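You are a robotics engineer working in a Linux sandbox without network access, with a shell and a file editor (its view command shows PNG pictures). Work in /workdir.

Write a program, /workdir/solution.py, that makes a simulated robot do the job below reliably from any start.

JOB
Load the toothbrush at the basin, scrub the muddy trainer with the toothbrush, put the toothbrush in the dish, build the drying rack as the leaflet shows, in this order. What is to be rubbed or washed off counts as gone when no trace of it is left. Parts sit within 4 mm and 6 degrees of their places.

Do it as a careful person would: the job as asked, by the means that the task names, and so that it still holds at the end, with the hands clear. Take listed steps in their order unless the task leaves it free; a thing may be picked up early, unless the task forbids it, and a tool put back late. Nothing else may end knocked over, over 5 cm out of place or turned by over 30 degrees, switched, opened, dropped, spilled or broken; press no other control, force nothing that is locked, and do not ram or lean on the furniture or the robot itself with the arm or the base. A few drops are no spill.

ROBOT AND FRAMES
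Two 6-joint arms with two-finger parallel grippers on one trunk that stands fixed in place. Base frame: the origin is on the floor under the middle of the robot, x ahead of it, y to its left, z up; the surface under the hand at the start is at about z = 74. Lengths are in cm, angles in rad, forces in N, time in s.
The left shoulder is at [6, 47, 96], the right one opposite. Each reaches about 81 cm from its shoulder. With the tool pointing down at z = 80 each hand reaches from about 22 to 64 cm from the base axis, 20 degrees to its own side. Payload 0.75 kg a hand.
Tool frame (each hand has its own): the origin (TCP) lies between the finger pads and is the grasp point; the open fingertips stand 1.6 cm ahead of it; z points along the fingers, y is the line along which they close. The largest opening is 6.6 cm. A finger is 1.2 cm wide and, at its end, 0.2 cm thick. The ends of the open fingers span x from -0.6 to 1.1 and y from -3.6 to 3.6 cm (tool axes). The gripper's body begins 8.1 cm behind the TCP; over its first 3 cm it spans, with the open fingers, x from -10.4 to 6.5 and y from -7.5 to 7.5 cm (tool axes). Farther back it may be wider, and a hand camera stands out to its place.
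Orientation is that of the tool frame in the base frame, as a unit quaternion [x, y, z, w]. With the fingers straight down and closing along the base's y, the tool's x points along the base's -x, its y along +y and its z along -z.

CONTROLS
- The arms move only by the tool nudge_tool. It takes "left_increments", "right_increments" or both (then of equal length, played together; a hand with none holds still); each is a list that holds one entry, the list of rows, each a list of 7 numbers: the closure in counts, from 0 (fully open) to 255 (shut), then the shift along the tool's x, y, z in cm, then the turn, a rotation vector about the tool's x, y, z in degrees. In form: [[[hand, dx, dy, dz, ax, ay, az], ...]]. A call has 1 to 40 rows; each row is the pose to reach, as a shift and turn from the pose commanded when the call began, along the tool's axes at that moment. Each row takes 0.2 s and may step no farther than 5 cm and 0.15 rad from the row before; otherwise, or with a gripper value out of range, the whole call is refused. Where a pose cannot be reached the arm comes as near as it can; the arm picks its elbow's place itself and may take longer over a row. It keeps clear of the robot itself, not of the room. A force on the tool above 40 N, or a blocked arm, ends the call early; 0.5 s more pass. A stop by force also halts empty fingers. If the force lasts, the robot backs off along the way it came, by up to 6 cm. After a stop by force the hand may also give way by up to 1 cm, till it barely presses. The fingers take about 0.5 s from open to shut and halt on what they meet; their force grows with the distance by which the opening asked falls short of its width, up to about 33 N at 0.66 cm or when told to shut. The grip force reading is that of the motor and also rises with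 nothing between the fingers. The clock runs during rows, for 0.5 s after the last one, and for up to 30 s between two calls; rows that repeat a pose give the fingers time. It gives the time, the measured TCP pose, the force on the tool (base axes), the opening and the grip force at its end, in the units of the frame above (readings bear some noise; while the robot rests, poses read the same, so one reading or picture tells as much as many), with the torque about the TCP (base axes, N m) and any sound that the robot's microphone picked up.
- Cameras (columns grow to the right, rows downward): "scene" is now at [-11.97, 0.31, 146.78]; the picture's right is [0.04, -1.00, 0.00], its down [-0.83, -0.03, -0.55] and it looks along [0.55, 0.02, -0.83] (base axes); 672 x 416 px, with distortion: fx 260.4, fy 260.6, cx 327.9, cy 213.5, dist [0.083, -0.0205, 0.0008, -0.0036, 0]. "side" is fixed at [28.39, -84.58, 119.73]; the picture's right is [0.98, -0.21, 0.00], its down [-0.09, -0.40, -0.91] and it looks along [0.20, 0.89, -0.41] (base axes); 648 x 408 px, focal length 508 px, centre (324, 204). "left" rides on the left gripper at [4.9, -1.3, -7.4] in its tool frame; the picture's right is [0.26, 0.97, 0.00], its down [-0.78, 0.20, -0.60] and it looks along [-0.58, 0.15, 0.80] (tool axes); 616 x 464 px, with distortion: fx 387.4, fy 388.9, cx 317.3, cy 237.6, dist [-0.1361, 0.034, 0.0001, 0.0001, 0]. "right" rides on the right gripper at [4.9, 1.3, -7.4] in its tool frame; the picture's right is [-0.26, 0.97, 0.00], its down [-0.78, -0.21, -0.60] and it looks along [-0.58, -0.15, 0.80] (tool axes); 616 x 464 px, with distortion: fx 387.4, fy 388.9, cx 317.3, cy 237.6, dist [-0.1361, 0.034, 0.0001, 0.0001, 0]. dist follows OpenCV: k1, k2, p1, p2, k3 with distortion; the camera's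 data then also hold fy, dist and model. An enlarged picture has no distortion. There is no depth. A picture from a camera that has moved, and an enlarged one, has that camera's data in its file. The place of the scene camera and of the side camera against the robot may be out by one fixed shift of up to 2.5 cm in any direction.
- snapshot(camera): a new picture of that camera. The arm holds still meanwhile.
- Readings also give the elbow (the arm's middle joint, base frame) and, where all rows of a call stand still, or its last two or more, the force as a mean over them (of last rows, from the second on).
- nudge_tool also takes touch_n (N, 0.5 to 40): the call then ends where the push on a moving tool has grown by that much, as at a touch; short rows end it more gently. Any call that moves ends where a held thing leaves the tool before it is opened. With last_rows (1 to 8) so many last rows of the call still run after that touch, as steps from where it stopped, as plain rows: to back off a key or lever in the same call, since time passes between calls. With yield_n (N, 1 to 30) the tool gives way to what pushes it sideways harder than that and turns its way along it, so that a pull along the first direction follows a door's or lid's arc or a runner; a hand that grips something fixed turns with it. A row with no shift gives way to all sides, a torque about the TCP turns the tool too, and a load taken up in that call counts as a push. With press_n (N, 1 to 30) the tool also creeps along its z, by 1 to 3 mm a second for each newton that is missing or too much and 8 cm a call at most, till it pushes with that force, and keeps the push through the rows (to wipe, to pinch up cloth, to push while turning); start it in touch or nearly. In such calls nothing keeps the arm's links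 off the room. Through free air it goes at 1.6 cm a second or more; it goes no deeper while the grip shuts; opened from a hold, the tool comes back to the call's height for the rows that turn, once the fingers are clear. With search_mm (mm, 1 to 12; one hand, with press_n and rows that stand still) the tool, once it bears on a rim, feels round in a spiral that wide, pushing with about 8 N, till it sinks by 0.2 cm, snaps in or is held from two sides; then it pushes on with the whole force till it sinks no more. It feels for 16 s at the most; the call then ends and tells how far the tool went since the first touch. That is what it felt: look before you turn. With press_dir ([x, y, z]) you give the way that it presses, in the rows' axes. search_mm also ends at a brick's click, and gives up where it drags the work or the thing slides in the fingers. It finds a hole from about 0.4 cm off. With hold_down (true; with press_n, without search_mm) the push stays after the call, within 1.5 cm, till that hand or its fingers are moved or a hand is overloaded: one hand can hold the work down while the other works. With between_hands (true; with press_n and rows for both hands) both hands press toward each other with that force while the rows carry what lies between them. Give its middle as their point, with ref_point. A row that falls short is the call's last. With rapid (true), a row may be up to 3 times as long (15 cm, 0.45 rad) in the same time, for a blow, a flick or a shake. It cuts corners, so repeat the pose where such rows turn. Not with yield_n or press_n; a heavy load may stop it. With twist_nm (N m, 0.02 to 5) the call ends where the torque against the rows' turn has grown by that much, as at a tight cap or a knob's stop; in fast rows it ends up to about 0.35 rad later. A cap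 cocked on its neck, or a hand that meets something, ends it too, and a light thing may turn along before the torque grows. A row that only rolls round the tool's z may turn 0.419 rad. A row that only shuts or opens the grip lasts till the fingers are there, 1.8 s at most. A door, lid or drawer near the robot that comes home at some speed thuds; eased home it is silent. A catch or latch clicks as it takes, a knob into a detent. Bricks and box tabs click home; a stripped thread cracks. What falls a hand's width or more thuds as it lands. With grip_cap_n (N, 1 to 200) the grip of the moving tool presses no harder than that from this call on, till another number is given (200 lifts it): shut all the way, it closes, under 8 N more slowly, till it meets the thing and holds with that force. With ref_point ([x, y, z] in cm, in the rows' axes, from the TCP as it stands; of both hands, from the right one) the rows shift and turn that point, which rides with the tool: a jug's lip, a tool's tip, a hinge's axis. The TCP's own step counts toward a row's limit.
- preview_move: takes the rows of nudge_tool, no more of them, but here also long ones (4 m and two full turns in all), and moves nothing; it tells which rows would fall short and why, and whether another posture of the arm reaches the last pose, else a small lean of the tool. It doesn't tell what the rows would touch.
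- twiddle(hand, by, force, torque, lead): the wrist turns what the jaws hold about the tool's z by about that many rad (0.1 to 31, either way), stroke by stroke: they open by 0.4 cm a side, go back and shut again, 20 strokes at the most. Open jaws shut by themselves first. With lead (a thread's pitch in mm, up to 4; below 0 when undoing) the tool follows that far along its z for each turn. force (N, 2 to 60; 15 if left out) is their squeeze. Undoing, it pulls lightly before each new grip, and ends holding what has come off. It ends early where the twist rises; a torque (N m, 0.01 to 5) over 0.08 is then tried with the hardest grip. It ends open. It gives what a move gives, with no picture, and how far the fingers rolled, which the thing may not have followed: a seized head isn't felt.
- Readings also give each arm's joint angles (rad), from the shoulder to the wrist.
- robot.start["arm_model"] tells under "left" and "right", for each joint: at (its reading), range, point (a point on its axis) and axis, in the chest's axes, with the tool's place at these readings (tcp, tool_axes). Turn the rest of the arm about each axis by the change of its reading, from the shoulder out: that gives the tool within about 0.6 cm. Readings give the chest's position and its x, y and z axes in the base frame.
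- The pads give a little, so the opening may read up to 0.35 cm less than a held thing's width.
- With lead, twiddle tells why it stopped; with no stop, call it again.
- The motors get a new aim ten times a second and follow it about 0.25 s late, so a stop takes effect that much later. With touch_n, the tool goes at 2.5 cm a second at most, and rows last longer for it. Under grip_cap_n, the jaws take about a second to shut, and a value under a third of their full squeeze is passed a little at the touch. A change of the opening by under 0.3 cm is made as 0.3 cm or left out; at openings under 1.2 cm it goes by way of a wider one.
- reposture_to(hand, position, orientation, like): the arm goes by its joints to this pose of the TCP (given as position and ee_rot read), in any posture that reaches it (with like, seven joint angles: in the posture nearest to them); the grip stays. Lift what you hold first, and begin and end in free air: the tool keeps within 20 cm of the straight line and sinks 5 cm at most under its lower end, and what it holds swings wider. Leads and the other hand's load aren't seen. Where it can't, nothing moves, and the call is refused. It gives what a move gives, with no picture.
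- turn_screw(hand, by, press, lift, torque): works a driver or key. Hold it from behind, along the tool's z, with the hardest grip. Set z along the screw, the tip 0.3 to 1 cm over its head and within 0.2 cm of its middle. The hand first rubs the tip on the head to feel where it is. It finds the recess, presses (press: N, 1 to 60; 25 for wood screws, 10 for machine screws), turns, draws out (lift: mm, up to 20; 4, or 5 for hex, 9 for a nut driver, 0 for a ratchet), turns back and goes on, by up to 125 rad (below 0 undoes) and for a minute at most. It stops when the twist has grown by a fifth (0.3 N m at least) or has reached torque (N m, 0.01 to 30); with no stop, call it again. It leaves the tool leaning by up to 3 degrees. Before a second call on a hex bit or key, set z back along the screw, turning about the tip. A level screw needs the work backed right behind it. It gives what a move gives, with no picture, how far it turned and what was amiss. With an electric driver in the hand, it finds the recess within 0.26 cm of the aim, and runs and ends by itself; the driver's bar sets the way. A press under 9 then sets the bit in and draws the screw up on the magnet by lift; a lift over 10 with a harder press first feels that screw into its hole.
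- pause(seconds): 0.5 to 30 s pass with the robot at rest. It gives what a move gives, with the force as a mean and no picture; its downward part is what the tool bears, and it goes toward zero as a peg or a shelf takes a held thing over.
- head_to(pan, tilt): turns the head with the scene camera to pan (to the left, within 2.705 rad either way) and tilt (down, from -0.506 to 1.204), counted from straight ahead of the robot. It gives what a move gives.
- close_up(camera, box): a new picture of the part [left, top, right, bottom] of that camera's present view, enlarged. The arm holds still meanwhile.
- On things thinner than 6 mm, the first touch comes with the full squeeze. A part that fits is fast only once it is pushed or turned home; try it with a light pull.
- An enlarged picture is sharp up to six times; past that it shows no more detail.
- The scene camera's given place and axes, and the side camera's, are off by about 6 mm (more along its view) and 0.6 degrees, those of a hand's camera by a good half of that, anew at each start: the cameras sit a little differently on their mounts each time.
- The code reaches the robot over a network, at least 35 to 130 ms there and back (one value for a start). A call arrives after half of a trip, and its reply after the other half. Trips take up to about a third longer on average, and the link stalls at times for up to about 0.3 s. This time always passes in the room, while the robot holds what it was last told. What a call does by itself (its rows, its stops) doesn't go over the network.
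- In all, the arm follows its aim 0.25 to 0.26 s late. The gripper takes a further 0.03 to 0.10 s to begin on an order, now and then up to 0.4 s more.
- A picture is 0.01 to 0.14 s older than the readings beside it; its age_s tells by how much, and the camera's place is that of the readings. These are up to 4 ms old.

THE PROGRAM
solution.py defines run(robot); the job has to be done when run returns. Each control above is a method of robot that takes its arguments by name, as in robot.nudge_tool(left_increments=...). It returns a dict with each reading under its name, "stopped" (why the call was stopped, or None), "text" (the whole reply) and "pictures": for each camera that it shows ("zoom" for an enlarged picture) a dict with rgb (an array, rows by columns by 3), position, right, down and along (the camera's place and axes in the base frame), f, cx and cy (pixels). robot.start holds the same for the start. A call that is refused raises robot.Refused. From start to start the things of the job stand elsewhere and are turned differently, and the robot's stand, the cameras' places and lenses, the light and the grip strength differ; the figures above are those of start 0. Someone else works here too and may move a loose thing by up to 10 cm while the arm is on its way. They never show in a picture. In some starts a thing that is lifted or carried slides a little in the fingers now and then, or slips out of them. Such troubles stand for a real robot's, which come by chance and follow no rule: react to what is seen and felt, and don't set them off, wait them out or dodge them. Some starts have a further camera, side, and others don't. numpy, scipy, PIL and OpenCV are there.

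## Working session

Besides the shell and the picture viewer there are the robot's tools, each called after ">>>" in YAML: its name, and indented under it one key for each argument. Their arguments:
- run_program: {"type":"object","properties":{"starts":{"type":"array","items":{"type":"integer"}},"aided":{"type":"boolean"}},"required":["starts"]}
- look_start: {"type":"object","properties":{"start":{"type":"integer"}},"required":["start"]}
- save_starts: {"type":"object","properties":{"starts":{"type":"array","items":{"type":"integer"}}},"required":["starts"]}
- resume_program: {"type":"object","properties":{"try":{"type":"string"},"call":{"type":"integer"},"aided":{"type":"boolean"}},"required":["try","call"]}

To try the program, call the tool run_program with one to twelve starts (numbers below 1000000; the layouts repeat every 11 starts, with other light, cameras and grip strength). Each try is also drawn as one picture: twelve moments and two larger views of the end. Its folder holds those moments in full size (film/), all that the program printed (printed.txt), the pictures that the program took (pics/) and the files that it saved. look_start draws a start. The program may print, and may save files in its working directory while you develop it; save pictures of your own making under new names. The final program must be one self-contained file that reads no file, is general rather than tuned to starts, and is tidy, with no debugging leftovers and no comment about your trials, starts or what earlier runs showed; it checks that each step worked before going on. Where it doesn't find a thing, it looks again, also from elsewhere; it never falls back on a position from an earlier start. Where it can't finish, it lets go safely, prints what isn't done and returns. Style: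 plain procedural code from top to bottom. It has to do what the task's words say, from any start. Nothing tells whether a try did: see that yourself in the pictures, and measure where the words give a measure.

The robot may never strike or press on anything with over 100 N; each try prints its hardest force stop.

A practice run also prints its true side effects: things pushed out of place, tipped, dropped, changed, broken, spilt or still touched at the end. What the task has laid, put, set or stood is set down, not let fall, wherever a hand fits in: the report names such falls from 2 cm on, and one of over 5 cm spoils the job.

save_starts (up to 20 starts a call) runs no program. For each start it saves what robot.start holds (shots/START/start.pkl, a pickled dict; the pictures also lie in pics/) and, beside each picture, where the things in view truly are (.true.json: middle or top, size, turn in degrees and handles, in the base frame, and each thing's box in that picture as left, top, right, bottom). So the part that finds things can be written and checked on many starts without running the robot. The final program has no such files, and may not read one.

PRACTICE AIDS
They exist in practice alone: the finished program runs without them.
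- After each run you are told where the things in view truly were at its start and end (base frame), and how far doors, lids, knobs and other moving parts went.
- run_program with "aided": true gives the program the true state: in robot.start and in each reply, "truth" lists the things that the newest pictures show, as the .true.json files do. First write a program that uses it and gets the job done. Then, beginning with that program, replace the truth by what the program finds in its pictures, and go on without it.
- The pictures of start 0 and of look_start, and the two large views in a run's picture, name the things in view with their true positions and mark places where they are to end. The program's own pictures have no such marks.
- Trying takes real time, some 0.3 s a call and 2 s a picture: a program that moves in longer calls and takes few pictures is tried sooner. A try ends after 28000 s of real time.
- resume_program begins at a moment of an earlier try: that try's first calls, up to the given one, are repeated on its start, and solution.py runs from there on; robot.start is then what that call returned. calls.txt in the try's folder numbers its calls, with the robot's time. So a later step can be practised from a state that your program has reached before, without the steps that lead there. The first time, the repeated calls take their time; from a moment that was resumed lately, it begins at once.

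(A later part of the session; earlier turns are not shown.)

```bash
cd /workdir/dev && cat p3_see.py p4_arm.py
```

```text
# ---------------------------------------------------------------- fitting shapes to pictures

def camera_pose(picture):
    u, _, vt = np.linalg.svd(np.array([picture['right'], picture['down'], picture['along']], float).T)
    return pose(picture['position'], u @ vt)


def white_of(rgb):
    """The colour of the bright, nearly colourless parts of a picture: mostly the table."""
    pixels = cv2.blur(rgb, (5, 5))[::4, ::4].reshape(-1, 3).astype(float) + 1
    pixels = pixels[pixels.min(1) > np.percentile(pixels.min(1), 80)]
    return np.median(pixels, axis=0)


def make_view(picture, body, mount, white=None):
    """A picture freed of distortion and colour cast; its camera lies at body['T'] @ mount."""
    rgb = picture['rgb']
    f, centre = np.array([picture['f'], picture.get('fy', picture['f'])]), np.array([picture['cx'], picture['cy']])
    image = rgb.astype(np.float32) / np.float32(white_of(rgb) if white is None else white)
    valid = np.ones(rgb.shape[:2], np.uint8)
    if 'dist' in picture:
        K = np.array([[f[0], 0, centre[0]], [0, f[1], centre[1]], [0, 0, 1]])
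        margin = 24 if picture['dist'][0] < 0 else 0
        centre = centre + margin
        wide = np.array([[f[0], 0, centre[0]], [0, f[1], centre[1]], [0, 0, 1]])
        size = (rgb.shape[1] + 2 * margin, rgb.shape[0] + 2 * margin)
        maps = cv2.initUndistortRectifyMap(K, np.array(picture['dist'], float), None, wide, size, cv2.CV_32FC1)
        image = cv2.remap(image, *maps, cv2.INTER_LINEAR, borderMode=cv2.BORDER_REPLICATE)
        valid = cv2.remap(valid, *maps, cv2.INTER_NEAREST)
    valid = cv2.erode(valid, np.ones((7, 7), np.uint8), borderValue=0) > 0
    return dict(image=cv2.GaussianBlur(image, (0, 0), 0.8), valid=valid, f=f, centre=centre, body=body, mount=mount)


def eye(view):
    return view['body']['T'] @ view['mount']


def project(view, points):
    local = apply(inverse(eye(view)), points)
    return local[..., :2] / np.maximum(local[..., 2:], 1e-3) * view['f'] + view['centre']


def rays(view, pixels):
    flat = (np.reshape(pixels, (-1, 2)) - view['centre']) / view['f']
    return np.c_[flat, np.ones(len(flat))] @ eye(view)[:3, :3].T


def on_level(view, pixels, z):
    origin, way = eye(view)[:3, 3], rays(view, pixels)
    return origin + way * ((z - origin[2]) / np.minimum(way[:, 2:], -1e-3))


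def sample(image, pixels, outside=0):
    pixels = np.float32(pixels)
    index = np.rint(pixels).astype(int)
    inside = (index >= 0).all(-1) & (index[..., 0] < image.shape[1]) & (index[..., 1] < image.shape[0])
    index[~inside] = 0
    return np.where(inside, image[index[..., 1], index[..., 0]], outside)


def paint(view, things):
    """Draws the things far to near. Gives each pixel's thing and tint, and the outlines of the convex pieces."""
    height, width = view['valid'].shape
    to_camera = inverse(eye(view))
    pieces = []
    for number, thing in enumerate(things):
        T = to_camera @ thing['T']
        for layer, tint, own in thing['shape']:
            local = apply(T, own)
            near = local[:, 2] < 1.0
            if near.all():
                continue
            if near.any():
                a, b = np.repeat(local[~near], near.sum(), 0), np.tile(local[near], ((~near).sum(), 1))
                local = np.r_[local[~near], a + (b - a) * (a[:, 2:] - 1.0) / (a[:, 2:] - b[:, 2:])]
            pixels = local[:, :2] / local[:, 2:] * view['f'] + view['centre']
            if (pixels.max(0) < 0).any() or (pixels.min(0) > (width, height)).any():
                continue
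            hull = cv2.convexHull(np.float32(pixels), returnPoints=False)[:, 0]
            pieces.append((int(layer), 8 * layer - length(local.mean(0)), number, tint, pixels[hull], local[hull]))
    pieces.sort(key=lambda piece: piece[:2])
    labels = np.full((height, width), -1, np.int32)
    for _, _, number, tint, pixels, _ in pieces:
        cv2.fillConvexPoly(labels, np.int32(np.rint(pixels * 16)), number * len(TINTS) + tint, shift=4)
    return labels, [piece[2:] for piece in pieces]


def outline(view, things, spacing=6.0):
    """Points along the visible borders of the things. Near ones have a stride of more than a pixel."""
    labels, pieces = paint(view, things)
    pieces = [piece for piece in pieces if piece[1] not in UNTRACED]
    if not pieces:
        return None
    number, tint = (np.concatenate([np.full(len(piece[2]), piece[k]) for piece in pieces]) for k in (0, 1))
    a, A = (np.concatenate([piece[k] for piece in pieces]) for k in (2, 3))
    b, B = (np.concatenate([np.roll(piece[k], -1, 0) for piece in pieces]) for k in (2, 3))
    size = np.linalg.norm(b - a, axis=1) + 1e-9
    count = np.clip(np.ceil(size / spacing), 1, 600).astype(int)
    edge = np.repeat(np.arange(len(a)), count)
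    s = ((np.arange(len(edge)) - np.repeat(np.cumsum(count) - count, count) + 0.5) / count[edge])[:, None]
    pixel = a[edge] + (b - a)[edge] * s
    normal = ((b - a) / size[:, None])[edge] @ np.array([[0, -1.0], [1, 0]])
    t = s * A[edge, 2:] / (s * A[edge, 2:] + (1 - s) * B[edge, 2:])
    place = apply(eye(view), A[edge] + (B - A)[edge] * t)
    number, tint = number[edge], tint[edge]
    keep = sample(view['valid'], pixel, False) & (sample(labels, pixel - normal, -1) == number * len(TINTS) + tint)
    for reach in (2.0, 3.5):
        beyond = sample(labels, pixel + reach * normal, -1)
        keep &= (beyond < 0) | ((beyond % len(TINTS) != tint) & ~np.isin(beyond % len(TINTS), MASKING))
    depth = (A[edge] + (B - A)[edge] * t)[:, 2]
    keep &= (tint != CLOTH) | (depth > 13)
    own = np.empty_like(place)
    for k, thing in enumerate(things):
        own[number == k] = apply(inverse(thing['T']), place[number == k])
    points = dict(number=number, tint=tint, own=own, pixel=pixel, normal=normal,
                  weight=np.minimum(size / count, spacing)[edge],
                  stride=np.maximum(view['f'][0] / depth / 18, 1))
    return {key: value[keep] for key, value in points.items()} if keep.any() else None


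def find_borders(view, points, span):
    """How many strides along each normal the picture has the border of that tint, and whether it has one."""
    steps = np.arange(-span - 1.0, span + 1.01, 0.5)
    where = np.float32(points['pixel'][:, None] + np.outer(points['stride'], steps)[..., None] * points['normal'][:, None])
    colours = cv2.remap(view['image'], where[..., 0], where[..., 1], cv2.INTER_LINEAR, borderMode=cv2.BORDER_REPLICATE)
    profile = np.einsum('nsc,nc->ns', colours, TINTS[points['tint'], :3])
    fall = (profile[:, :-2] - profile[:, 2:]) / TINTS[points['tint'], 3:]
    steps = steps[1:-1]
    peak = (fall[:, 1:-1] >= fall[:, :-2]) & (fall[:, 1:-1] > fall[:, 2:]) & (fall[:, 1:-1] > 1)
    merit = peak * np.minimum(fall[:, 1:-1], 6) * np.exp(-0.5 * (steps[1:-1] / (0.7 * span)) ** 2)
    best, rows = merit.argmax(1) + 1, np.arange(len(fall))
    before, top, after = fall[rows, best - 1], fall[rows, best], fall[rows, best + 1]
    shift = 0.25 * (before - after) / np.minimum(before - 2 * top + after, -1e-6)
    return steps[best] + np.clip(shift, -0.5, 0.5), merit.max(1) > 0


def fit(views, things, free, spans=(12, 8, 5, 3, 3), only=None):
    """Moves the free bodies, each given with the spread or covariance of its pose, till the outlines fit the pictures.

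    Gives, for each thing, the length of outline in view (pixels) and the share of it that fits, and the covariance.
    """
    bodies = [body for body, _ in free]
    start = [body['T'].copy() for body in bodies]
    prior = np.zeros((6 * len(free),) * 2)
    for k, (_, spread) in enumerate(free):
        cover = np.diag(spread ** 2) if spread.ndim == 1 else spread
        prior[6 * k:6 * k + 6, 6 * k:6 * k + 6] = np.linalg.inv(cover + 1e-10 * np.eye(6))
    slot = {id(body): 6 * k for k, body in enumerate(bodies)}
    used = np.array([only is None or any(thing is one for one in only) for thing in things])
    normal_matrix = prior
    for span in spans:
        seen, good, terms = np.zeros(len(things)), np.zeros(len(things)), []
        for view in views:
            points = outline(view, things)
            if points is None:
                continue
            offset, found = find_borders(view, points, span)
            seen += np.bincount(points['number'], points['weight'], len(things))
            good += np.bincount(points['number'], points['weight'] * (found & (np.abs(offset) < 1.8)), len(things))
            found &= used[points['number']]
            points = {key: value[found] for key, value in points.items()}
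            terms.append((view, points, points['pixel'] + (offset[found] * points['stride'])[:, None] * points['normal']))
        for _ in range(3 if free else 0):
            normal_matrix = prior
            pull = prior @ np.concatenate([gap(body['T'], T) for body, T in zip(bodies, start)])
            for view, points, target in terms:
                miss, rows, depth = border_terms(view, things, points, target, slot)
                noise = np.hypot(0.6, np.where(points['tint'] == CLOTH, 0.08, 0.02) * view['f'][0] / depth)
                doubtful = miss / np.maximum(0.3 * span * points['stride'], noise)
                trust = points['weight'] / 40 / noise ** 2 / (1 + doubtful ** 2) ** (1 if span > 9 else 2)
                normal_matrix = normal_matrix + (rows.T * trust) @ rows
                pull = pull + rows.T @ (trust * miss)
            step = np.linalg.solve(normal_matrix, pull)
            for k, body in enumerate(bodies):
                body['T'] = moved(body['T'], step[6 * k:6 * k + 6])
    return dict(seen=seen, share=good / np.maximum(seen, 1), cover=np.linalg.inv(normal_matrix) if free else None)


def border_terms(view, things, points, target, slot):
    """Each border point's miss in pixels, and how the bodies' steps change it."""
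    poses = np.array([thing['T'] for thing in things])[points['number']]
    place = np.einsum('nij,nj->ni', poses[:, :3, :3], points['own']) + poses[:, :3, 3]
    camera = eye(view)
    local = apply(inverse(camera), place)
    flat, depth = local[:, :2] / local[:, 2:], local[:, 2]
    miss = ((target - flat * view['f'] - view['centre']) * points['normal']).sum(1)
    scaled = points['normal'] * view['f'] / depth[:, None]
    way = np.c_[scaled, -(scaled * flat).sum(1)] @ camera[:3, :3].T
    rows = np.zeros((len(place), 6 * len(slot)))
    for k, thing in enumerate(things):
        if id(thing) in slot:
            mine, at = points['number'] == k, slot[id(thing)]
            rows[mine, at:at + 6] += np.c_[way[mine], np.cross(place[mine] - thing['T'][:3, 3], way[mine])]
    if id(view['body']) in slot:
        at = slot[id(view['body'])]
        rows[:, at:at + 6] -= np.c_[way, np.cross(place - view['body']['T'][:3, 3], way)]
    return miss, rows, depth


# ---------------------------------------------------------------- the arms

LOWEST = np.array([-2.95, -1.7, 0.2, -2.95, 0.2, -2.95])
HIGHEST = np.array([2.95, 1.15, 2.95, 2.95, 2.1, 2.95])
MOST_STRETCH = 59.3
FRICTION = np.array([0.2, 1.07, 0.5, 0.2, 0.27, 0.21]) * DEG
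LEAST_MOVE = np.array([0.04, 0.04, 0.05, 0.1, 0.1, 0.15]) * DEG
# How far the six joint readings, the shoulder's place and its tilt may be out.
ERROR_SPREAD = np.r_[[3 * DEG] * 6, [1.5] * 3, [0.5 * DEG] * 2]
OPEN = 6.6


def read_tool(reply, hand):
    return pose(reply[hand + '_position'], Rotation.from_quat(reply[hand + '_ee_rot']).as_matrix())


def new_arm(hand, start):
    mount = inverse(read_tool(start, hand)) @ camera_pose(start['pictures'][hand])
    return dict(hand=hand, errors=np.zeros(11), cover=np.diag(ERROR_SPREAD ** 2), looks=[], mount=mount, order=None,
                edges=np.array([-FRICTION, FRICTION]), opening=OPEN, held=None, adrift=False)


def take_readings(world, reply):
    """Keeps each arm's joint angles, sharpened by the finer reading of the tool's pose, and its jaws' width."""
    weights = 1 / np.r_[[0.015] * 3, [0.0008] * 3]
    for hand, arm in world['arms'].items():
        q = np.delete(reply[hand + '_joint angles'], 2)
        A = jacobian(hand, q) * weights[:, None]
        miss = gap(chain(hand, q)[0], read_tool(reply, hand)) * weights
        arm['q'] = q + np.linalg.solve(A.T @ A + np.eye(6) / 0.0007 ** 2, A.T @ miss)
        arm['width'] = reply[hand + '_gripper_width']
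        if arm['held']:
            arm['held']['T'] = tool(arm) @ inverse(arm['grasp'])
    return reply


def footing(arm):
    errors, centre = arm['errors'], shoulder(arm['hand'])
    return pose(centre + errors[6:9], turn([errors[9], errors[10], 0])) @ pose(-centre)


def tool(arm, q=None):
    """Where the tool truly is at these joint readings."""
    return footing(arm) @ chain(arm['hand'], (arm['q'] if q is None else q) + arm['errors'][:6])[0]


def joints_to(arm, T):
    """The joint readings at which the tool truly is at T, or as near as it gets."""
    return joints_for(arm['hand'], inverse(footing(arm)) @ T) - arm['errors'][:6]


def ease(arm, T):
    """How well the arm reaches T: under 0 not at all, 1 with room to spare."""
    q = joints_to(arm, T)
    as_read = length(UPPER_ARM + ry(q[2] - np.pi / 2)[:, 0] * FOREARM)
    reach = max(as_read, stretch(arm['hand'], inverse(footing(arm)) @ T))
    return min((MOST_STRETCH - reach) / 4, (q - LOWEST).min() / 0.3, (HIGHEST - q).min() / 0.3, 1.0)


def error_terms(arm, q):
    """How the tool's pose changes with each of the arm's errors."""
    J = jacobian(arm['hand'], q + arm['errors'][:6])
    lever = tool(arm, q)[:3, 3] - shoulder(arm['hand'])
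    return np.c_[J, np.eye(6)[:, :3], np.r_[np.cross(np.eye(3)[:2], lever).T, np.eye(3)[:, :2]]]


def calibrate(arm):
    """Fits the arm's errors to all that its camera has seen, the latest look counting most."""
    for _ in range(4):
        normal_matrix, pull = np.diag(ERROR_SPREAD ** -2.0), -arm['errors'] / ERROR_SPREAD ** 2
        for age, look in enumerate(arm['looks'][::-1]):
            slack = np.r_[[0.07] * 3, [0.15 * DEG] * 3] * (1 + age / 10 if age else 0.2)
            trust = np.linalg.inv(look['cover'] + np.diag(slack ** 2))
            miss, A = gap(tool(arm, look['q']), look['T']), error_terms(arm, look['q'])
            trust /= np.sqrt(1 + miss @ trust @ miss / 30)
            normal_matrix, pull = normal_matrix + A.T @ trust @ A, pull + A.T @ trust @ miss
        arm['errors'] = arm['errors'] + np.linalg.solve(normal_matrix, pull)
    arm['cover'] = np.linalg.inv(normal_matrix)


def doubt(arm, q):
    """The spread of the tool's true pose at these readings."""
    A = error_terms(arm, q)
    return np.sqrt(np.diag(A @ arm['cover'] @ A.T))


def sag(q):
    """How far the arm's own weight holds each joint from its order."""
    fore = q[1] + q[2] - np.pi / 2
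    out = np.cos(q[4]) * np.cos(fore) - np.sin(q[4]) * np.cos(q[3]) * np.sin(fore)
    down = np.sin(q[4]) * np.cos(fore) + np.cos(q[4]) * np.cos(q[3]) * np.sin(fore)
    return -DEG * np.array([0, 1.2 * np.sin(q[1] + 0.2) + 0.68 * np.cos(fore) + 0.33 * out, 0.37 * np.cos(fore), 0,
                            0.3 * (np.cos(q[4]) * np.cos(q[3]) * np.cos(fore) - np.sin(q[4]) * np.sin(fore)), 0])


def closure(opening):
    return float(np.interp(opening, [0, 2.51, 4.48, OPEN], [255, 160, 80, 0]))


def swing_to(world, arm, q):
    """Goes by the joints through free air; after it the arm's order is known."""
    T = chain(arm['hand'], q)[0]
    take_readings(world, world['robot'].reposture_to(
        hand=arm['hand'], position=T[:3, 3].tolist(), orientation=Rotation.from_matrix(T[:3, :3]).as_quat().tolist(),
        like=np.insert(q, 2, 0).tolist()))
    arm['order'], arm['adrift'] = q, False


def send(world, arm, orders, **options):
    """Plays joint orders as rows. Tells whether they ran to their end."""
    hand, poses = arm['hand'], [chain(arm['hand'], arm['order'])[0]]
    steps = [arm['order']]
    for order in orders:
        step = gap(poses[-1], chain(hand, order)[0])
        count = int(max(length(step[:3]) / 4.2, length(step[3:]) / 0.13)) + 1
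        for q in np.linspace(steps[-1], order, count + 1)[1:]:
            steps.append(q)
            poses.append(chain(hand, q)[0])
    for first in range(0, len(poses) - 1, 40):
        local = [inverse(poses[first]) @ T for T in poses[first + 1:first + 41]]
        rows = [[closure(arm['opening']), *T[:3, 3].tolist(), *(turn_of(T[:3, :3]) / DEG).tolist()] for T in local]
        reply = take_readings(world, world['robot'].nudge_tool(**{hand + '_increments': [rows]}, **options))
        arm['order'] = steps[first + len(rows)]
        if reply['stopped']:
            note('stopped:', reply['stopped'])
            arm['order'], arm['adrift'] = arm['q'] + sag(arm['q']), True
            return False
    return True


def follow(world, arm, path, pace=2.5, learn=True):
    """Leads the arm along a list of joint readings, at so many cm a row, against its weight and friction."""
    start = arm['q']
    path = np.array([start, *path])
    poses = [chain(arm['hand'], q)[0] for q in path]
    steps = np.array([gap(a, b) for a, b in zip(poses, poses[1:])])
    rows = np.max([np.linalg.norm(steps[:, :3], axis=1) / pace, np.linalg.norm(steps[:, 3:], axis=1) / pace * 20,
                   np.abs(np.diff(path, axis=0)).max(1) / pace * 20], axis=0)
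    along = np.r_[0, np.cumsum(rows + 1e-9)]
    count = int(along[-1] + 2 * min(along[-1], 1.5)) + 1
    ramp = np.minimum(np.minimum(np.arange(count) + 1, np.arange(count, 0, -1) - 0.5), 3)
    goals = np.array([np.interp(np.cumsum(ramp) / ramp.sum() * along[-1], along, joint) for joint in path.T]).T
    lag, turning, way, orders = arm['order'] - start - sag(start), start.copy(), np.zeros(6), []
    for q in goals:
        moving = np.abs(q - turning) > LEAST_MOVE
        way = np.where(moving, np.sign(q - turning), way)
        turning = np.where(moving, q, turning)
        lag = np.where(way > 0, arm['edges'][1], np.where(way < 0, arm['edges'][0], lag))
        orders.append(q + sag(q) + lag)
    done = send(world, arm, orders)
    if done and learn:
        change = np.clip(path[-1] - arm['q'], -0.6 * DEG, 0.6 * DEG) * np.abs(way)
        arm['edges'] += change * np.where([way < 0, way > 0], 0.5, 0.2)
    return done


def line(arm, goal, start=None):
    """The joint readings along the straight way to the goal."""
    start = tool(arm) if start is None else start
    step = gap(start, goal)
    count = int(max(length(step[:3]), length(step[3:]) * 20)) + 1
    return [joints_to(arm, moved(start, step * k / count)) for k in range(1, count + 1)]


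def settle(world, arm, goal, within=0.05):
    """Corrects what friction has left, till the tool is within so many cm of the goal."""
    for _ in range(6):
        miss = gap(tool(arm), goal)
        if max(length(miss[:3]), length(miss[3:]) * 10) < within:
            return True
        if not follow(world, arm, line(arm, goal), 1.0):
            return False
    return length(gap(tool(arm), goal)[:3]) < 3 * within


def set_jaws(world, arm, opening, **options):
    arm['opening'] = opening
    return send(world, arm, [arm['order']] * 2, **options)
```

```bash
cd /workdir/dev && cat p5_find.py p6_plan.py p7_ready.py
```

```text
# ---------------------------------------------------------------- finding the things

# Colours against the table's white: the logarithms of red over green, of blue over green and of green.
COLOURS = ((TEAL, (-.65, .01, -.42)), (TEAL, (-.9, .02, -.8)), (TEAL, (-.4, .01, -.3)), (WOOD, (.17, -.33, -.45)),
           (CLOTH, (-.3, .33, -1)), (CLOTH, (-.15, .15, -1.15)), (RED, (.55, -.12, -.88)), (RED, (.3, -.05, -.7)),
           (YELLOW, (.16, -1.1, -.26)), (GREEN, (-.66, -.39, -.6)), (GREEN, (-.35, -.25, -.45)),
           (SOLE, (-.12, .01, -1.1)), (GREY, (-.07, .06, -.5)), (GREY, (-.08, .08, -.8)), (PLAIN, (0, 0, 0)),
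           (PLAIN, (0, -.04, -.35)), (PLAIN, (0, -.1, -.7)), (PLAIN, (0, 0, -1.2)), (PLAIN, (0, 0, -1.9)),
           (PLAIN, (-.2, -.15, -.35)))


def new_things():
    """Each thing's kind, shape and the pose in which it lies about, over its own spot of the table."""
    flat = np.eye(4)
    lying = pose([0, 0, 0.6], rx(np.pi / 2)) @ pose([0, 0, -8.25])
    table = (('tray', 'tray', tray_shape(), flat), ('basin', 'basin', basin_shape(), flat),
             ('dish', 'dish', dish_shape(), flat), ('toothbrush', 'brush', brush_shape(), pose([0, 0, 2.03])),
             ('left trainer', 'trainer', trainer_shape(1), flat), ('right trainer', 'trainer', trainer_shape(-1), flat),
             ('frame1', 'frame', frame_shape(), lying), ('frame2', 'frame', frame_shape(), lying),
             ('rail1', 'rail', rail_shape(), pose([0, 0, 0.9])), ('rail2', 'rail', rail_shape(), pose([0, 0, 0.9])),
             ('left insole', 'insole', insole_shape(1), pose([0, 0, 1.6])),
             ('right insole', 'insole', insole_shape(-1), pose([0, 0, 1.6])))
    return {name: dict(name=name, kind=kind, shape=shape, lying=rest, side=-1 if 'right' in name else 1, T=None)
            for name, kind, shape, rest in table}


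def plan_view(views, scale=4.0):
    """The pictures of one camera as if it looked straight down, so that a thing looks alike wherever it lies."""
    place = eye(views[0])[:3, 3]
    plan = dict(body=dict(T=pose(place, np.array([[0, -1.0, 0], [-1, 0, 0], [0, 0, -1]]))), mount=np.eye(4),
                f=np.full(2, scale * (place[2] - TABLE)), centre=scale * np.array([85 - place[1], 98 - place[0]]))
    size = (int(82 * scale), int(165 * scale))
    ground = on_level(plan, np.mgrid[:size[0], :size[1]][::-1].transpose(1, 2, 0), TABLE).reshape(*size, 3)
    plan['image'], plan['valid'] = np.ones((*size, 3), np.float32), np.zeros(size, bool)
    for view in views:
        pixels = np.float32(project(view, ground))
        valid = sample(view['valid'], pixels, False)
        plan['image'][valid] = cv2.remap(view['image'], pixels[..., 0], pixels[..., 1], cv2.INTER_LINEAR)[valid]
        plan['valid'] |= valid
    plan['valid'] &= ground[..., 0] > DECK_X + (DECK_X - place[0]) * (DECK_Z - TABLE) / (place[2] - DECK_Z) + 1
    plan['image'] /= np.median(plan['image'][plan['valid'] & (np.abs(ground[..., 1]) < 55)
                                             & (plan['image'].min(-1) > 0.8)], axis=0)
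    white = plan['valid'] & (plan['image'].min(-1) > 0.72) & (np.ptp(plan['image'], axis=-1) < 0.07)
    patches, _ = ndimage.label(ndimage.binary_opening(white, iterations=3))
    areas = np.bincount(patches.ravel())
    top = np.argwhere((patches > 0) & (areas[patches] > 0.1 * areas[1:].max(initial=0)))
    plan['valid'][:, :max(top[:, 1].min(initial=size[1]) - 4, 0)] = False
    plan['valid'][:, top[:, 1].max(initial=0) + 4:] = False
    return plan


def likeness(view):
    """For each tint, how like it each pixel is, from -1 to 1; 0 where the picture tells nothing."""
    logs = np.log(np.maximum(view['image'], 0) + 0.02)
    colours = np.stack([logs[..., 0] - logs[..., 1], logs[..., 2] - logs[..., 1], logs[..., 1] * 0.3], -1)
    far = np.stack([np.linalg.norm(colours - np.float32(colour) * (1, 1, 0.3), axis=-1) for _, colour in COLOURS])
    tints = np.array([tint for tint, _ in COLOURS])
    return {tint: np.float32(np.clip((far[tints != tint].min(0) - far[tints == tint].min(0)) / 0.05, -1, 1)
                             * view['valid']) for tint in set(tints) - {PLAIN}}


def match(plan, maps, thing, T, reach):
    """How well the thing, turned as at T, fits the plan at best within so many cm of T, and its pose there."""
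    scale = plan['f'][0] / (eye(plan)[2, 3] - TABLE)
    corners = project(plan, apply(T, np.concatenate([piece[2] for piece in thing['shape']])))
    low, high = np.int32(corners.min(0) - 1.5 * scale), np.int32(corners.max(0) + 1.5 * scale)
    window = dict(plan, centre=plan['centre'] - low, valid=np.ones((high - low)[::-1], bool))
    labels, total = paint(window, [dict(thing, T=T)])[0], 0
    labels[labels == LIT] = GREY
    slack = int(reach * scale)
    for tint in set(np.unique(labels)) & set(maps):
        inside = np.uint8(labels == tint)
        around = cv2.dilate(inside, np.ones((int(scale) * 2 + 1,) * 2, np.uint8)) * (labels < 0)
        template = np.float32(inside - 0.4 * around * inside.sum() / max(around.sum(), 1))
        area = cv2.warpAffine(maps[tint], np.float32([[1, 0, slack - low[0]], [0, 1, slack - low[1]]]),
                              tuple((high - low + 2 * slack).tolist()), flags=cv2.INTER_NEAREST)
        total = total + cv2.matchTemplate(area, template, cv2.TM_CCORR)
    row, column = np.unravel_index(total.argmax(), total.shape)
    shift = np.array([slack - row, slack - column, 0]) / scale * (eye(plan)[2, 3] - T[2, 3]) / (eye(plan)[2, 3] - TABLE)
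    return total.max() / np.isin(labels, list(maps)).sum() / 1.4, moved(T, shift)


def spot(plan, maps, thing, near=(50, 0), reach=70):
    """Searches the plan for the thing lying about. Gives how well it fits, up to 1, and its pose."""
    rough = dict(plan, f=plan['f'] / 2, centre=(plan['centre'] - 0.5) / 2)
    small = {tint: cv2.resize(plane, None, fx=0.5, fy=0.5, interpolation=cv2.INTER_AREA) for tint, plane in maps.items()}
    period = dict(basin=1, tray=90, dish=180, rail=180).get(thing['kind'], 360)
    found = [match(rough, small, thing, pose([*near, TABLE], rz(yaw * DEG)) @ thing['lying'], reach)
             for yaw in np.arange(0, period, 6) - period // 2]
    found = [match(plan, maps, thing, T, 5) for _, T in sorted(found, key=lambda pair: -pair[0])[:6]]
    T = max(found, key=lambda pair: pair[0])[1]
    return max((match(plan, maps, thing, moved(T, [0, 0, 0, 0, 0, yaw * DEG]), 1.5) for yaw in range(-5, 6)),
               key=lambda pair: pair[0])


def strike_out(plan, maps, things):
    """Takes what these things cover out of the maps."""
    covered = cv2.dilate(np.uint8(paint(plan, things)[0] >= 0), np.ones((3, 3), np.uint8)) > 0
    for plane in maps.values():
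        plane[covered] = np.minimum(plane[covered], -0.3)


def roughly(view, things, body, cover):
    """Brings a body, known to that covariance, to where the things' colours fall on those of the picture."""
    labels, pieces = paint(view, things)
    random, maps = np.random.default_rng(0), likeness(view)
    places, tints = [], []
    for number, tint, pixels, corners in pieces:
        if tint in maps and (body is view['body'] or body is things[number]):
            count = int(np.sqrt(min(cv2.contourArea(np.float32(pixels)), 40000)) / 3) + 1
            inner = apply(eye(view), random.dirichlet(np.full(len(corners), 1.2 / len(corners)), count) @ corners)
            inner = inner[sample(labels, project(view, inner), -1) == number * len(TINTS) + tint]
            places += list(inner)
            tints += [tint] * len(inner)
    if len(places) < 20:
        return
    chosen = random.permutation(len(places))[:600]
    places, tints = np.array(places)[chosen], np.array(tints)[chosen]
    centre, mean, spread, camera = body['T'][:3, 3], np.zeros(6), cover, inverse(eye(view))
    for blur in (10, 8, 6, 5, 4, 3, 2, 2):
        steps = random.multivariate_normal(mean, spread, 700)
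        turns = Rotation.from_rotvec(steps[:, 3:]).as_matrix()
        if body is view['body']:
            trial = (places - centre - steps[:, None, :3]) @ turns + centre
        else:
            trial = (places - centre) @ turns.transpose(0, 2, 1) + centre + steps[:, None, :3]
        local = apply(camera, trial)
        pixels = local[..., :2] / np.maximum(local[..., 2:], 1) * view['f'] + view['centre']
        score = sum(sample(cv2.GaussianBlur(maps[tint], (0, 0), blur), pixels[:, tints == tint], -0.2).sum(1)
                    for tint in set(tints)) / len(places)
        score -= 0.002 * np.einsum('ni,ij,nj->n', steps, np.linalg.inv(cover), steps)
        best = steps[np.argsort(-score)[:40]]
        mean, spread = best.mean(0), 1.3 * np.cov(best.T) + 0.001 * cover
    body['T'] = moved(body['T'], mean)


# ---------------------------------------------------------------- looking

ON_TABLE = np.array([1, 1, 0, 0, 0, 4 * DEG])
SCENE_SPREAD = np.r_[[1.5] * 3, [0.7 * DEG] * 3]


def known(world):
    return [thing for thing in world['things'].values() if thing['T'] is not None]


def corners_of(thing, T=None):
    return apply(thing['T'] if T is None else T, np.concatenate([piece[2] for piece in thing['shape']]))


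def arm_shape(arm):
    """The whole arm as pieces in the base frame."""
    T, places = tool(arm), apply(footing(arm), chain(arm['hand'], arm['q'] + arm['errors'][:6])[1])
    ball = np.r_[box(*[(-2.8, 2.8)] * 3), 4.3 * np.eye(3), -4.3 * np.eye(3)]
    links = [np.r_[a + ball * size, b + ball] for a, b, size in ((places[1] - (0, 0, 8), places[1], 2),
                                                                 (places[1], places[2], 1.2), (*places[2:4], 1.5))]
    return [(3, HIDING, points) for points in links + [
        apply(T, piece[2]) for piece in hand_shape() + finger_shape(arm['width'], HIDING)]]


def screen(view, shapes, margin):
    """Marks what these shapes hide, and so many pixels around it, as unseen."""
    hidden = np.uint8(paint(view, shapes)[0] >= 0)
    view['valid'] = view['valid'] & (cv2.dilate(hidden, np.ones((2 * margin + 1,) * 2, np.uint8)) == 0)
    return view


def scene_view(world, points=None):
    """The scene camera's picture; of the given points, an enlarged one."""
    scene, robot = world['scene'], world['robot']
    if points is None:
        picture = robot.snapshot(camera='scene')['pictures']['scene']
    else:
        lens = scene['lens']
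        K = np.array([[lens['f'], 0, lens['cx']], [0, lens.get('fy', lens['f']), lens['cy']], [0, 0, 1]])
        pixels = cv2.projectPoints(apply(inverse(scene['T']), points), np.zeros(3), np.zeros(3), K,
                                   np.array(lens.get('dist', np.zeros(5)), float))[0][:, 0]
        size = np.array(lens['rgb'].shape[1::-1], float)
        half = size * np.clip(((np.ptp(pixels, axis=0) + 10) / size).max(), 1 / 6, 1) / 2
        middle = np.clip((pixels.min(0) + pixels.max(0)) / 2, half, size - half)
        picture = robot.close_up(camera='scene', box=np.r_[middle - half, middle + half].tolist())['pictures']['zoom']
    view = make_view(picture, scene, np.eye(4))
    deck = dict(T=np.eye(4), shape=[(3, HIDING, box((0, DECK_X + 0.4), (-70, 70), [DECK_Z]))])
    arms = [dict(T=np.eye(4), shape=arm_shape(arm)) for arm in world['arms'].values()]
    return screen(view, arms + [deck], int(view['f'][0] / 200))


def hand_view(world, arm, picture=None, q=None):
    picture = picture or world['robot'].snapshot(camera=arm['hand'])['pictures'][arm['hand']]
    q = arm['q'] if q is None else q
    view = make_view(picture, dict(T=tool(arm, q), q=q), arm['mount'])
    others = [dict(T=np.eye(4), shape=arm_shape(other)) for other in world['arms'].values() if other is not arm]
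    return screen(view, others + [dict(T=view['body']['T'], shape=finger_shape(arm['width'], HIDING))], 5)


def spans_for(view, spread):
    """Search widths in pixels, from one that covers this spread of a hand's pose down to the finest."""
    widest = np.clip(3 * view['f'][0] * (spread[:3].max() / 20 + spread[3:].max()), 6, 24)
    return [span for span in (24, 16, 10, 6, 4, 3) if span <= widest * 1.3]


def localise(world, arm, view):
    """Finds the hand's true pose from the things in its picture and learns from it. Tells whether they fitted."""
    body, things = view['body'], known(world)
    body['T'] = tool(arm, body['q'])
    A = error_terms(arm, body['q'])
    cover = A @ arm['cover'] @ A.T + np.diag(np.r_[[0.15] * 3, [0.3 * DEG] * 3] ** 2)
    spread = np.sqrt(np.diag(cover))
    if spread[:3].max() > 0.6:
        roughly(view, things, body, cover)
    steady = [thing for thing in things if thing is not arm['held']]
    spans = spans_for(view, spread)
    fit([view], things, [(body, spread)], spans[:-2], only=[thing for thing in steady if thing['kind'] != 'tray'])
    result = fit([view], things, [(body, np.r_[[1] * 3, [2 * DEG] * 3])], (6, 4, 3), only=steady)
    seen = result['seen'] * [thing is not arm['held'] for thing in things]
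    note('localise', arm['hand'], gap(tool(arm, body['q']), body['T']) * [1, 1, 1, 57, 57, 57], seen.sum(), seen @ result['share'] / (seen.sum() + 1))
    if seen.sum() < 500 or seen @ result['share'] < 0.7 * seen.sum():
        body['T'] = tool(arm, body['q'])
        return False
    arm['looks'].append(dict(q=body['q'], T=body['T'], cover=result['cover']))
    calibrate(arm)
    return True


def line_up(world, view):
    """Shifts the scene camera, and all that it has found, so that the deck's dark edge is seen where it is."""
    xs = DECK_X + np.arange(-5, 5, 0.1)
    pixels = project(view, box(xs, range(-40, 41, 2), [DECK_Z])).reshape(len(xs), -1, 2)
    light = ndimage.gaussian_filter1d(np.median(sample(view['image'].mean(-1), pixels), axis=1), 2)
    for body in [world['scene']] + known(world):
        body['T'] = moved(body['T'], [DECK_X - xs[np.diff(light).argmax()], 0, 0])


def survey(world):
    """Finds all the things, and the scene camera's true pose by their sizes. Gives the names of those not found."""
    things, scene = world['things'], world['scene']
    line_up(world, scene_view(world))
    whole = scene_view(world)
    plan = plan_view([whole])
    maps = likeness(plan)
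    for thing in things.values():
        score, thing['T'] = spot(plan, maps, thing)
        strike_out(plan, maps, [thing])
        if score < 0.2:
            thing['T'] = None
    found = known(world)
    views = [scene_view(world, corners_of(thing)) for thing in found]
    fit(views, found, [(thing, ON_TABLE) for thing in found if thing['kind'] != 'tray'], (20, 14, 8))
    for kind in ('trainer', 'insole'):
        pair = [thing for thing in found if thing['kind'] == kind]
        own = [view for view, thing in zip(views, found) if thing['kind'] == kind]
        poses = max((refitted(own, pair, order) for order in ([T['T'] for T in pair], [T['T'] for T in pair[::-1]])),
                    key=lambda trial: trial[0])[1]
        for thing, T in zip(pair, poses):
            thing['T'] = T
    free = [(thing, ON_TABLE) for thing in found if thing['kind'] != 'tray'] + [(scene, SCENE_SPREAD)]
    fit(views, found, free, (12, 8, 5), only=[thing for thing, _ in free])
    if things['tray']['T'] is not None:
        seat_tray(views[:1], things['tray'])
    result = fit(views, found, [(thing, ON_TABLE) for thing in found] + [(scene, SCENE_SPREAD)], (5, 4, 3, 3))
    note('survey', result['share'])
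    line_up(world, whole)
    for thing, share in zip(found, result['share']):
        if share < 0.55:
            thing['T'] = None
    return [name for name, thing in things.items() if thing['T'] is None]


def refitted(views, things, poses):
    """How well the things fit from these poses on, and where they end."""
    trial = [dict(thing, T=T) for thing, T in zip(things, poses)]
    if not trial:
        return 0, []
    result = fit(views, trial, [(thing, ON_TABLE) for thing in trial], (12, 8, 5, 3, 2))
    note('refit', result['share'])
    return result['share'].mean(), [thing['T'] for thing in trial]


def seat_tray(views, tray):
    """The tray's ribs repeat and its outline is square, so it is fitted from several poses."""
    starts = [tray['T'] @ pose([x, 0, 0], rz(yaw)) for yaw in (0, np.pi / 2) for x in (0, -0.8, 0.8)]
    T = max((refitted(views, [tray], [T]) for T in starts), key=lambda trial: trial[0])[1][0]
    tray['T'] = T if T[0, 0] > 0 else T @ pose(R=rz(np.pi))


# ---------------------------------------------------------------- keeping clear

CELL, GRID_LOW, GRID_SIZE = 0.25, np.array([-20.0, -100.0]), (520, 800)


def cells(points):
    return (np.asarray(points)[..., :2] - GRID_LOW) / CELL


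def skin(shape, spacing):
    """Points spread along the edges and over the faces of a shape's pieces."""
    points = []
    for _, _, corners in shape:
        for a, b, c in corners[ConvexHull(corners, qhull_options='QJ').simplices]:
            count = int(max(length(b - a), length(c - a), length(c - b)) / spacing * 1.5) + 1
            i, j = np.nonzero(np.add.outer(*[np.arange(count + 1)] * 2) <= count)
            points.append(a + np.outer(i, b - a) / count + np.outer(j, c - a) / count)
    points = np.concatenate(points)
    return points[np.unique(np.rint(points / spacing), axis=0, return_index=True)[1]]


BODY_SKIN = skin(hand_shape(), 1.5)
FINGER_SKIN = skin(finger_shape(0, HIDING)[2:], 0.45)


def heights(world, without=(), margin=0.25):
    """A map of how high things stand, each widened by the margin."""
    pieces = [box((-20, DECK_X), (-70, 70), [DECK_Z])]
    pieces += [np.c_[ring(11) + shoulder(hand)[:2], np.full(16, 103)] for hand in SIDE] + world['fixtures']
    for thing in known(world):
        if not any(thing is other for other in without):
            own = [piece[2] for piece in thing['shape']]
            if thing['kind'] == 'dish':
                own = [box((-11, 11), (-4, 4), [0.4])] + [piece for k in (-1, 1) for piece in (
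                    box((-11.2, 11.2), (k * 3.6, k * 4), [1.6]), box((k * 10.8, k * 11.2), (-4, 4), [1.6]))]
            pieces += [apply(thing['T'], points) for points in own]
    top = np.full(GRID_SIZE, TABLE, np.float32)
    for piece in sorted(pieces, key=lambda points: points[:, 2].max()):
        hull = cv2.convexHull(np.int32(np.rint(cells(piece)[:, ::-1] * 8)))
        cv2.fillConvexPoly(top, hull, float(piece[:, 2].max()), shift=3)
    size = 2 * int(margin / CELL) + 1
    return cv2.dilate(top, cv2.getStructuringElement(cv2.MORPH_ELLIPSE, (size, size)))


def add_rest(world, thing):
    """A toothbrush or insole that lies raised lies on its rest, which has to be kept clear of."""
    if thing['kind'] == 'brush' and thing['T'][2, 3] > TABLE + 1.6:
        T, shape = thing['T'] @ pose([-1.92, 0, -2.03]), brush_rest_shape()
    elif thing['kind'] == 'insole' and thing['T'][2, 3] > TABLE + 1:
        T, shape = thing['T'] @ pose([1.7, -5.7 * thing['side'], -1.6]), insole_rest_shape()
    else:
        return
    world['fixtures'] += [apply(T, piece[2]) for piece in shape]


def above(top, points):
    """How far the lowest of the points is over the map."""
    return float((points[..., 2] - sample(top, cells(points)[..., ::-1], TABLE)).min())


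def finger_points(opening):
    one = FINGER_SKIN + (0, opening / 2, 0)
    return np.r_[one, one * (1, -1, 1)]


def arm_points(arm, q):
    """The gripper's body and the underside of the forearm, in the base frame."""
    T, places, _ = chain(arm['hand'], q + arm['errors'][:6])
    fore = np.linspace(places[2], places[3], 12)[:, None] + box((-2.5, 2.5), (-2.5, 2.5), [-3.8])
    return apply(footing(arm), np.r_[apply(T, BODY_SKIN), fore.reshape(-1, 3)])


def load_points(arm):
    """The fingers and what they hold, in the tool's frame."""
    points = finger_points(arm['opening'] if arm['held'] is None else arm['width'])[::3]
    if arm['held']:
        points = np.r_[points, apply(inverse(arm['grasp']), arm['held']['skin'])]
    return points


def within_reach(arm, T):
    """T, drawn toward the shoulder as far as the arm needs."""
    own = inverse(footing(arm)) @ T
    way = own[:3, 3] - own[:3, 2] * WRIST_TO_TCP - shoulder(arm['hand'])
    return moved(T, -way / length(way) * max(0, length(way) - MOST_STRETCH + 0.5))


def route(world, arm, goal):
    """A way by the joints to the goal, as low as keeps clear of everything; None where there is none."""
    top, load, start = heights(world, [arm['held']], 1.5), load_points(arm), tool(arm)
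    other = next(other for other in world['arms'].values() if other is not arm)
    other = cKDTree(np.r_[arm_points(other, other['q']), apply(tool(other), load_points(other))])
    best, best_room = None, 0.2
    for level in (0, *range(78, 122, 3)):
        ends = [within_reach(arm, raised(T, max(level - T[2, 3], 0))) for T in (start, goal)]
        a, b = (np.clip(joints_to(arm, T), LOWEST, HIGHEST) for T in ends)
        across = np.linspace(a, b, int(max(np.abs(b - a).max() / 0.06, length(gap(*ends)[:3]) / 1.5)) + 2)
        room = np.inf
        for q in across:
            points = np.r_[arm_points(arm, q), apply(tool(arm, q), load)]
            room = min(room, above(top, points), other.query(points[::4], distance_upper_bound=9)[0].min() - 3)
            if room < best_room:
                break
        else:
            rise = line(arm, ends[0]) if level > start[2, 3] else []
            best_room, best = room, (rise, list(across), line(arm, goal, ends[1]))
            if room > 2:
                break
    return best and [np.clip(q, LOWEST, HIGHEST) for part in best for q in part]


def travel(world, arm, goal, pace=3.0):
    path = route(world, arm, goal)
    if path is None:
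        raise Trouble('no clear way for the %s arm' % arm['hand'])
    return follow(world, arm, path, pace)


def glide(world, arm, goal, pace=1.5, learn=True):
    return follow(world, arm, line(arm, within_reach(arm, goal)), pace, learn)


# ---------------------------------------------------------------- getting ready

def parking(arm):
    return pose([27, -62 * SIDE[arm['hand']], 108], aim(0))


def new_world(robot):
    picture = robot.start['pictures']['scene']
    world = dict(robot=robot, things=new_things(), fixtures=[], scene=dict(T=camera_pose(picture), lens=picture),
                 arms={hand: new_arm(hand, robot.start) for hand in SIDE})
    for thing in world['things'].values():
        thing['skin'] = skin(thing['shape'], 1.0 if thing['kind'] in ('trainer', 'insole', 'tray', 'basin') else 0.5)
        thing['grasps'] = grasps_of(thing)
    take_readings(world, robot.start)
    return world


def lookouts(world, arm):
    """Poses high over the things, unlike each other, from which the hand's camera sees many of them."""
    random, top = np.random.default_rng(0), heights(world, margin=5)
    marks = np.concatenate([apply(thing['T'], thing['skin'][np.linspace(0, len(thing['skin']) - 1, 12).astype(int)])
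                            for thing in known(world)])
    found = []
    while len(found) < 300:
        place = random.uniform([26, -55, 90], [58, 55, 102])
        T = pose(place, aim(*random.uniform([-70, -25, -25], [70, 25, 25]) + [35 * SIDE[arm['hand']], 0, 0]))
        if ease(arm, T) > 0.6 and above(top, apply(T, np.r_[BODY_SKIN, FINGER_SKIN])) > 7:
            local = apply(inverse(T @ arm['mount']), marks)
            x, y = (local[:, :2] / np.maximum(local[:, 2:], 1e-3)).T
            found.append((((np.abs(x) < 0.7) & (y > -0.55) & (y < 0.1) & (local[:, 2] < 45)).sum(), T))
    found = [T for _, T in sorted(found, key=lambda pair: -pair[0])[:150]]
    chosen = found[:1]
    while len(chosen) < 6:
        chosen.append(max(found, key=lambda T: min(
            length((joints_to(arm, T) - joints_to(arm, other)) * (2, 2, 1.5, 1, 1, 0.4)) for other in chosen)))
    return chosen


def learn_arm(world, arm):
    """Looks at the things from several poses, to learn where the hand's camera and the tool truly are."""
    pictures = []
    for T in lookouts(world, arm):
        swing_to(world, arm, joints_to(arm, T))
        pictures.append((world['robot'].snapshot(camera=arm['hand'])['pictures'][arm['hand']], arm['q']))
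    swing_to(world, arm, joints_to(arm, parking(arm)))
    mount = dict(T=arm['mount'])
    fingers = dict(T=np.eye(4), shape=[piece for piece in finger_shape(arm['width'], BLACK)])
    result = fit([make_view(picture, mount, np.eye(4)) for picture, _ in pictures], [fingers],
                 [(mount, np.r_[[0.3] * 3, [0.25 * DEG] * 3])], (30, 20, 12, 6, 3, 3))
    note('mount', gap(arm['mount'], mount['T']), result['share'])
    arm['mount'] = mount['T']
    views = [hand_view(world, arm, picture, q) for picture, q in pictures]
    for _ in range(2):
        views = [view for view in views if not localise(world, arm, view)]
    note('errors', arm['errors'] * np.r_[[57] * 6, 1, 1, 1, 57, 57])
    if len(arm['looks']) < 3:
        raise Trouble("the %s hand's camera doesn't see the things" % arm['hand'])


def get_ready(world):
    for arm in world['arms'].values():
        swing_to(world, arm, joints_to(arm, parking(arm)))
    missing = survey(world)
    if missing:
        raise Trouble('not found: ' + ', '.join(missing))
    for thing in world['things'].values():
        add_rest(world, thing)
    for arm in world['arms'].values():
        learn_arm(world, arm)
```

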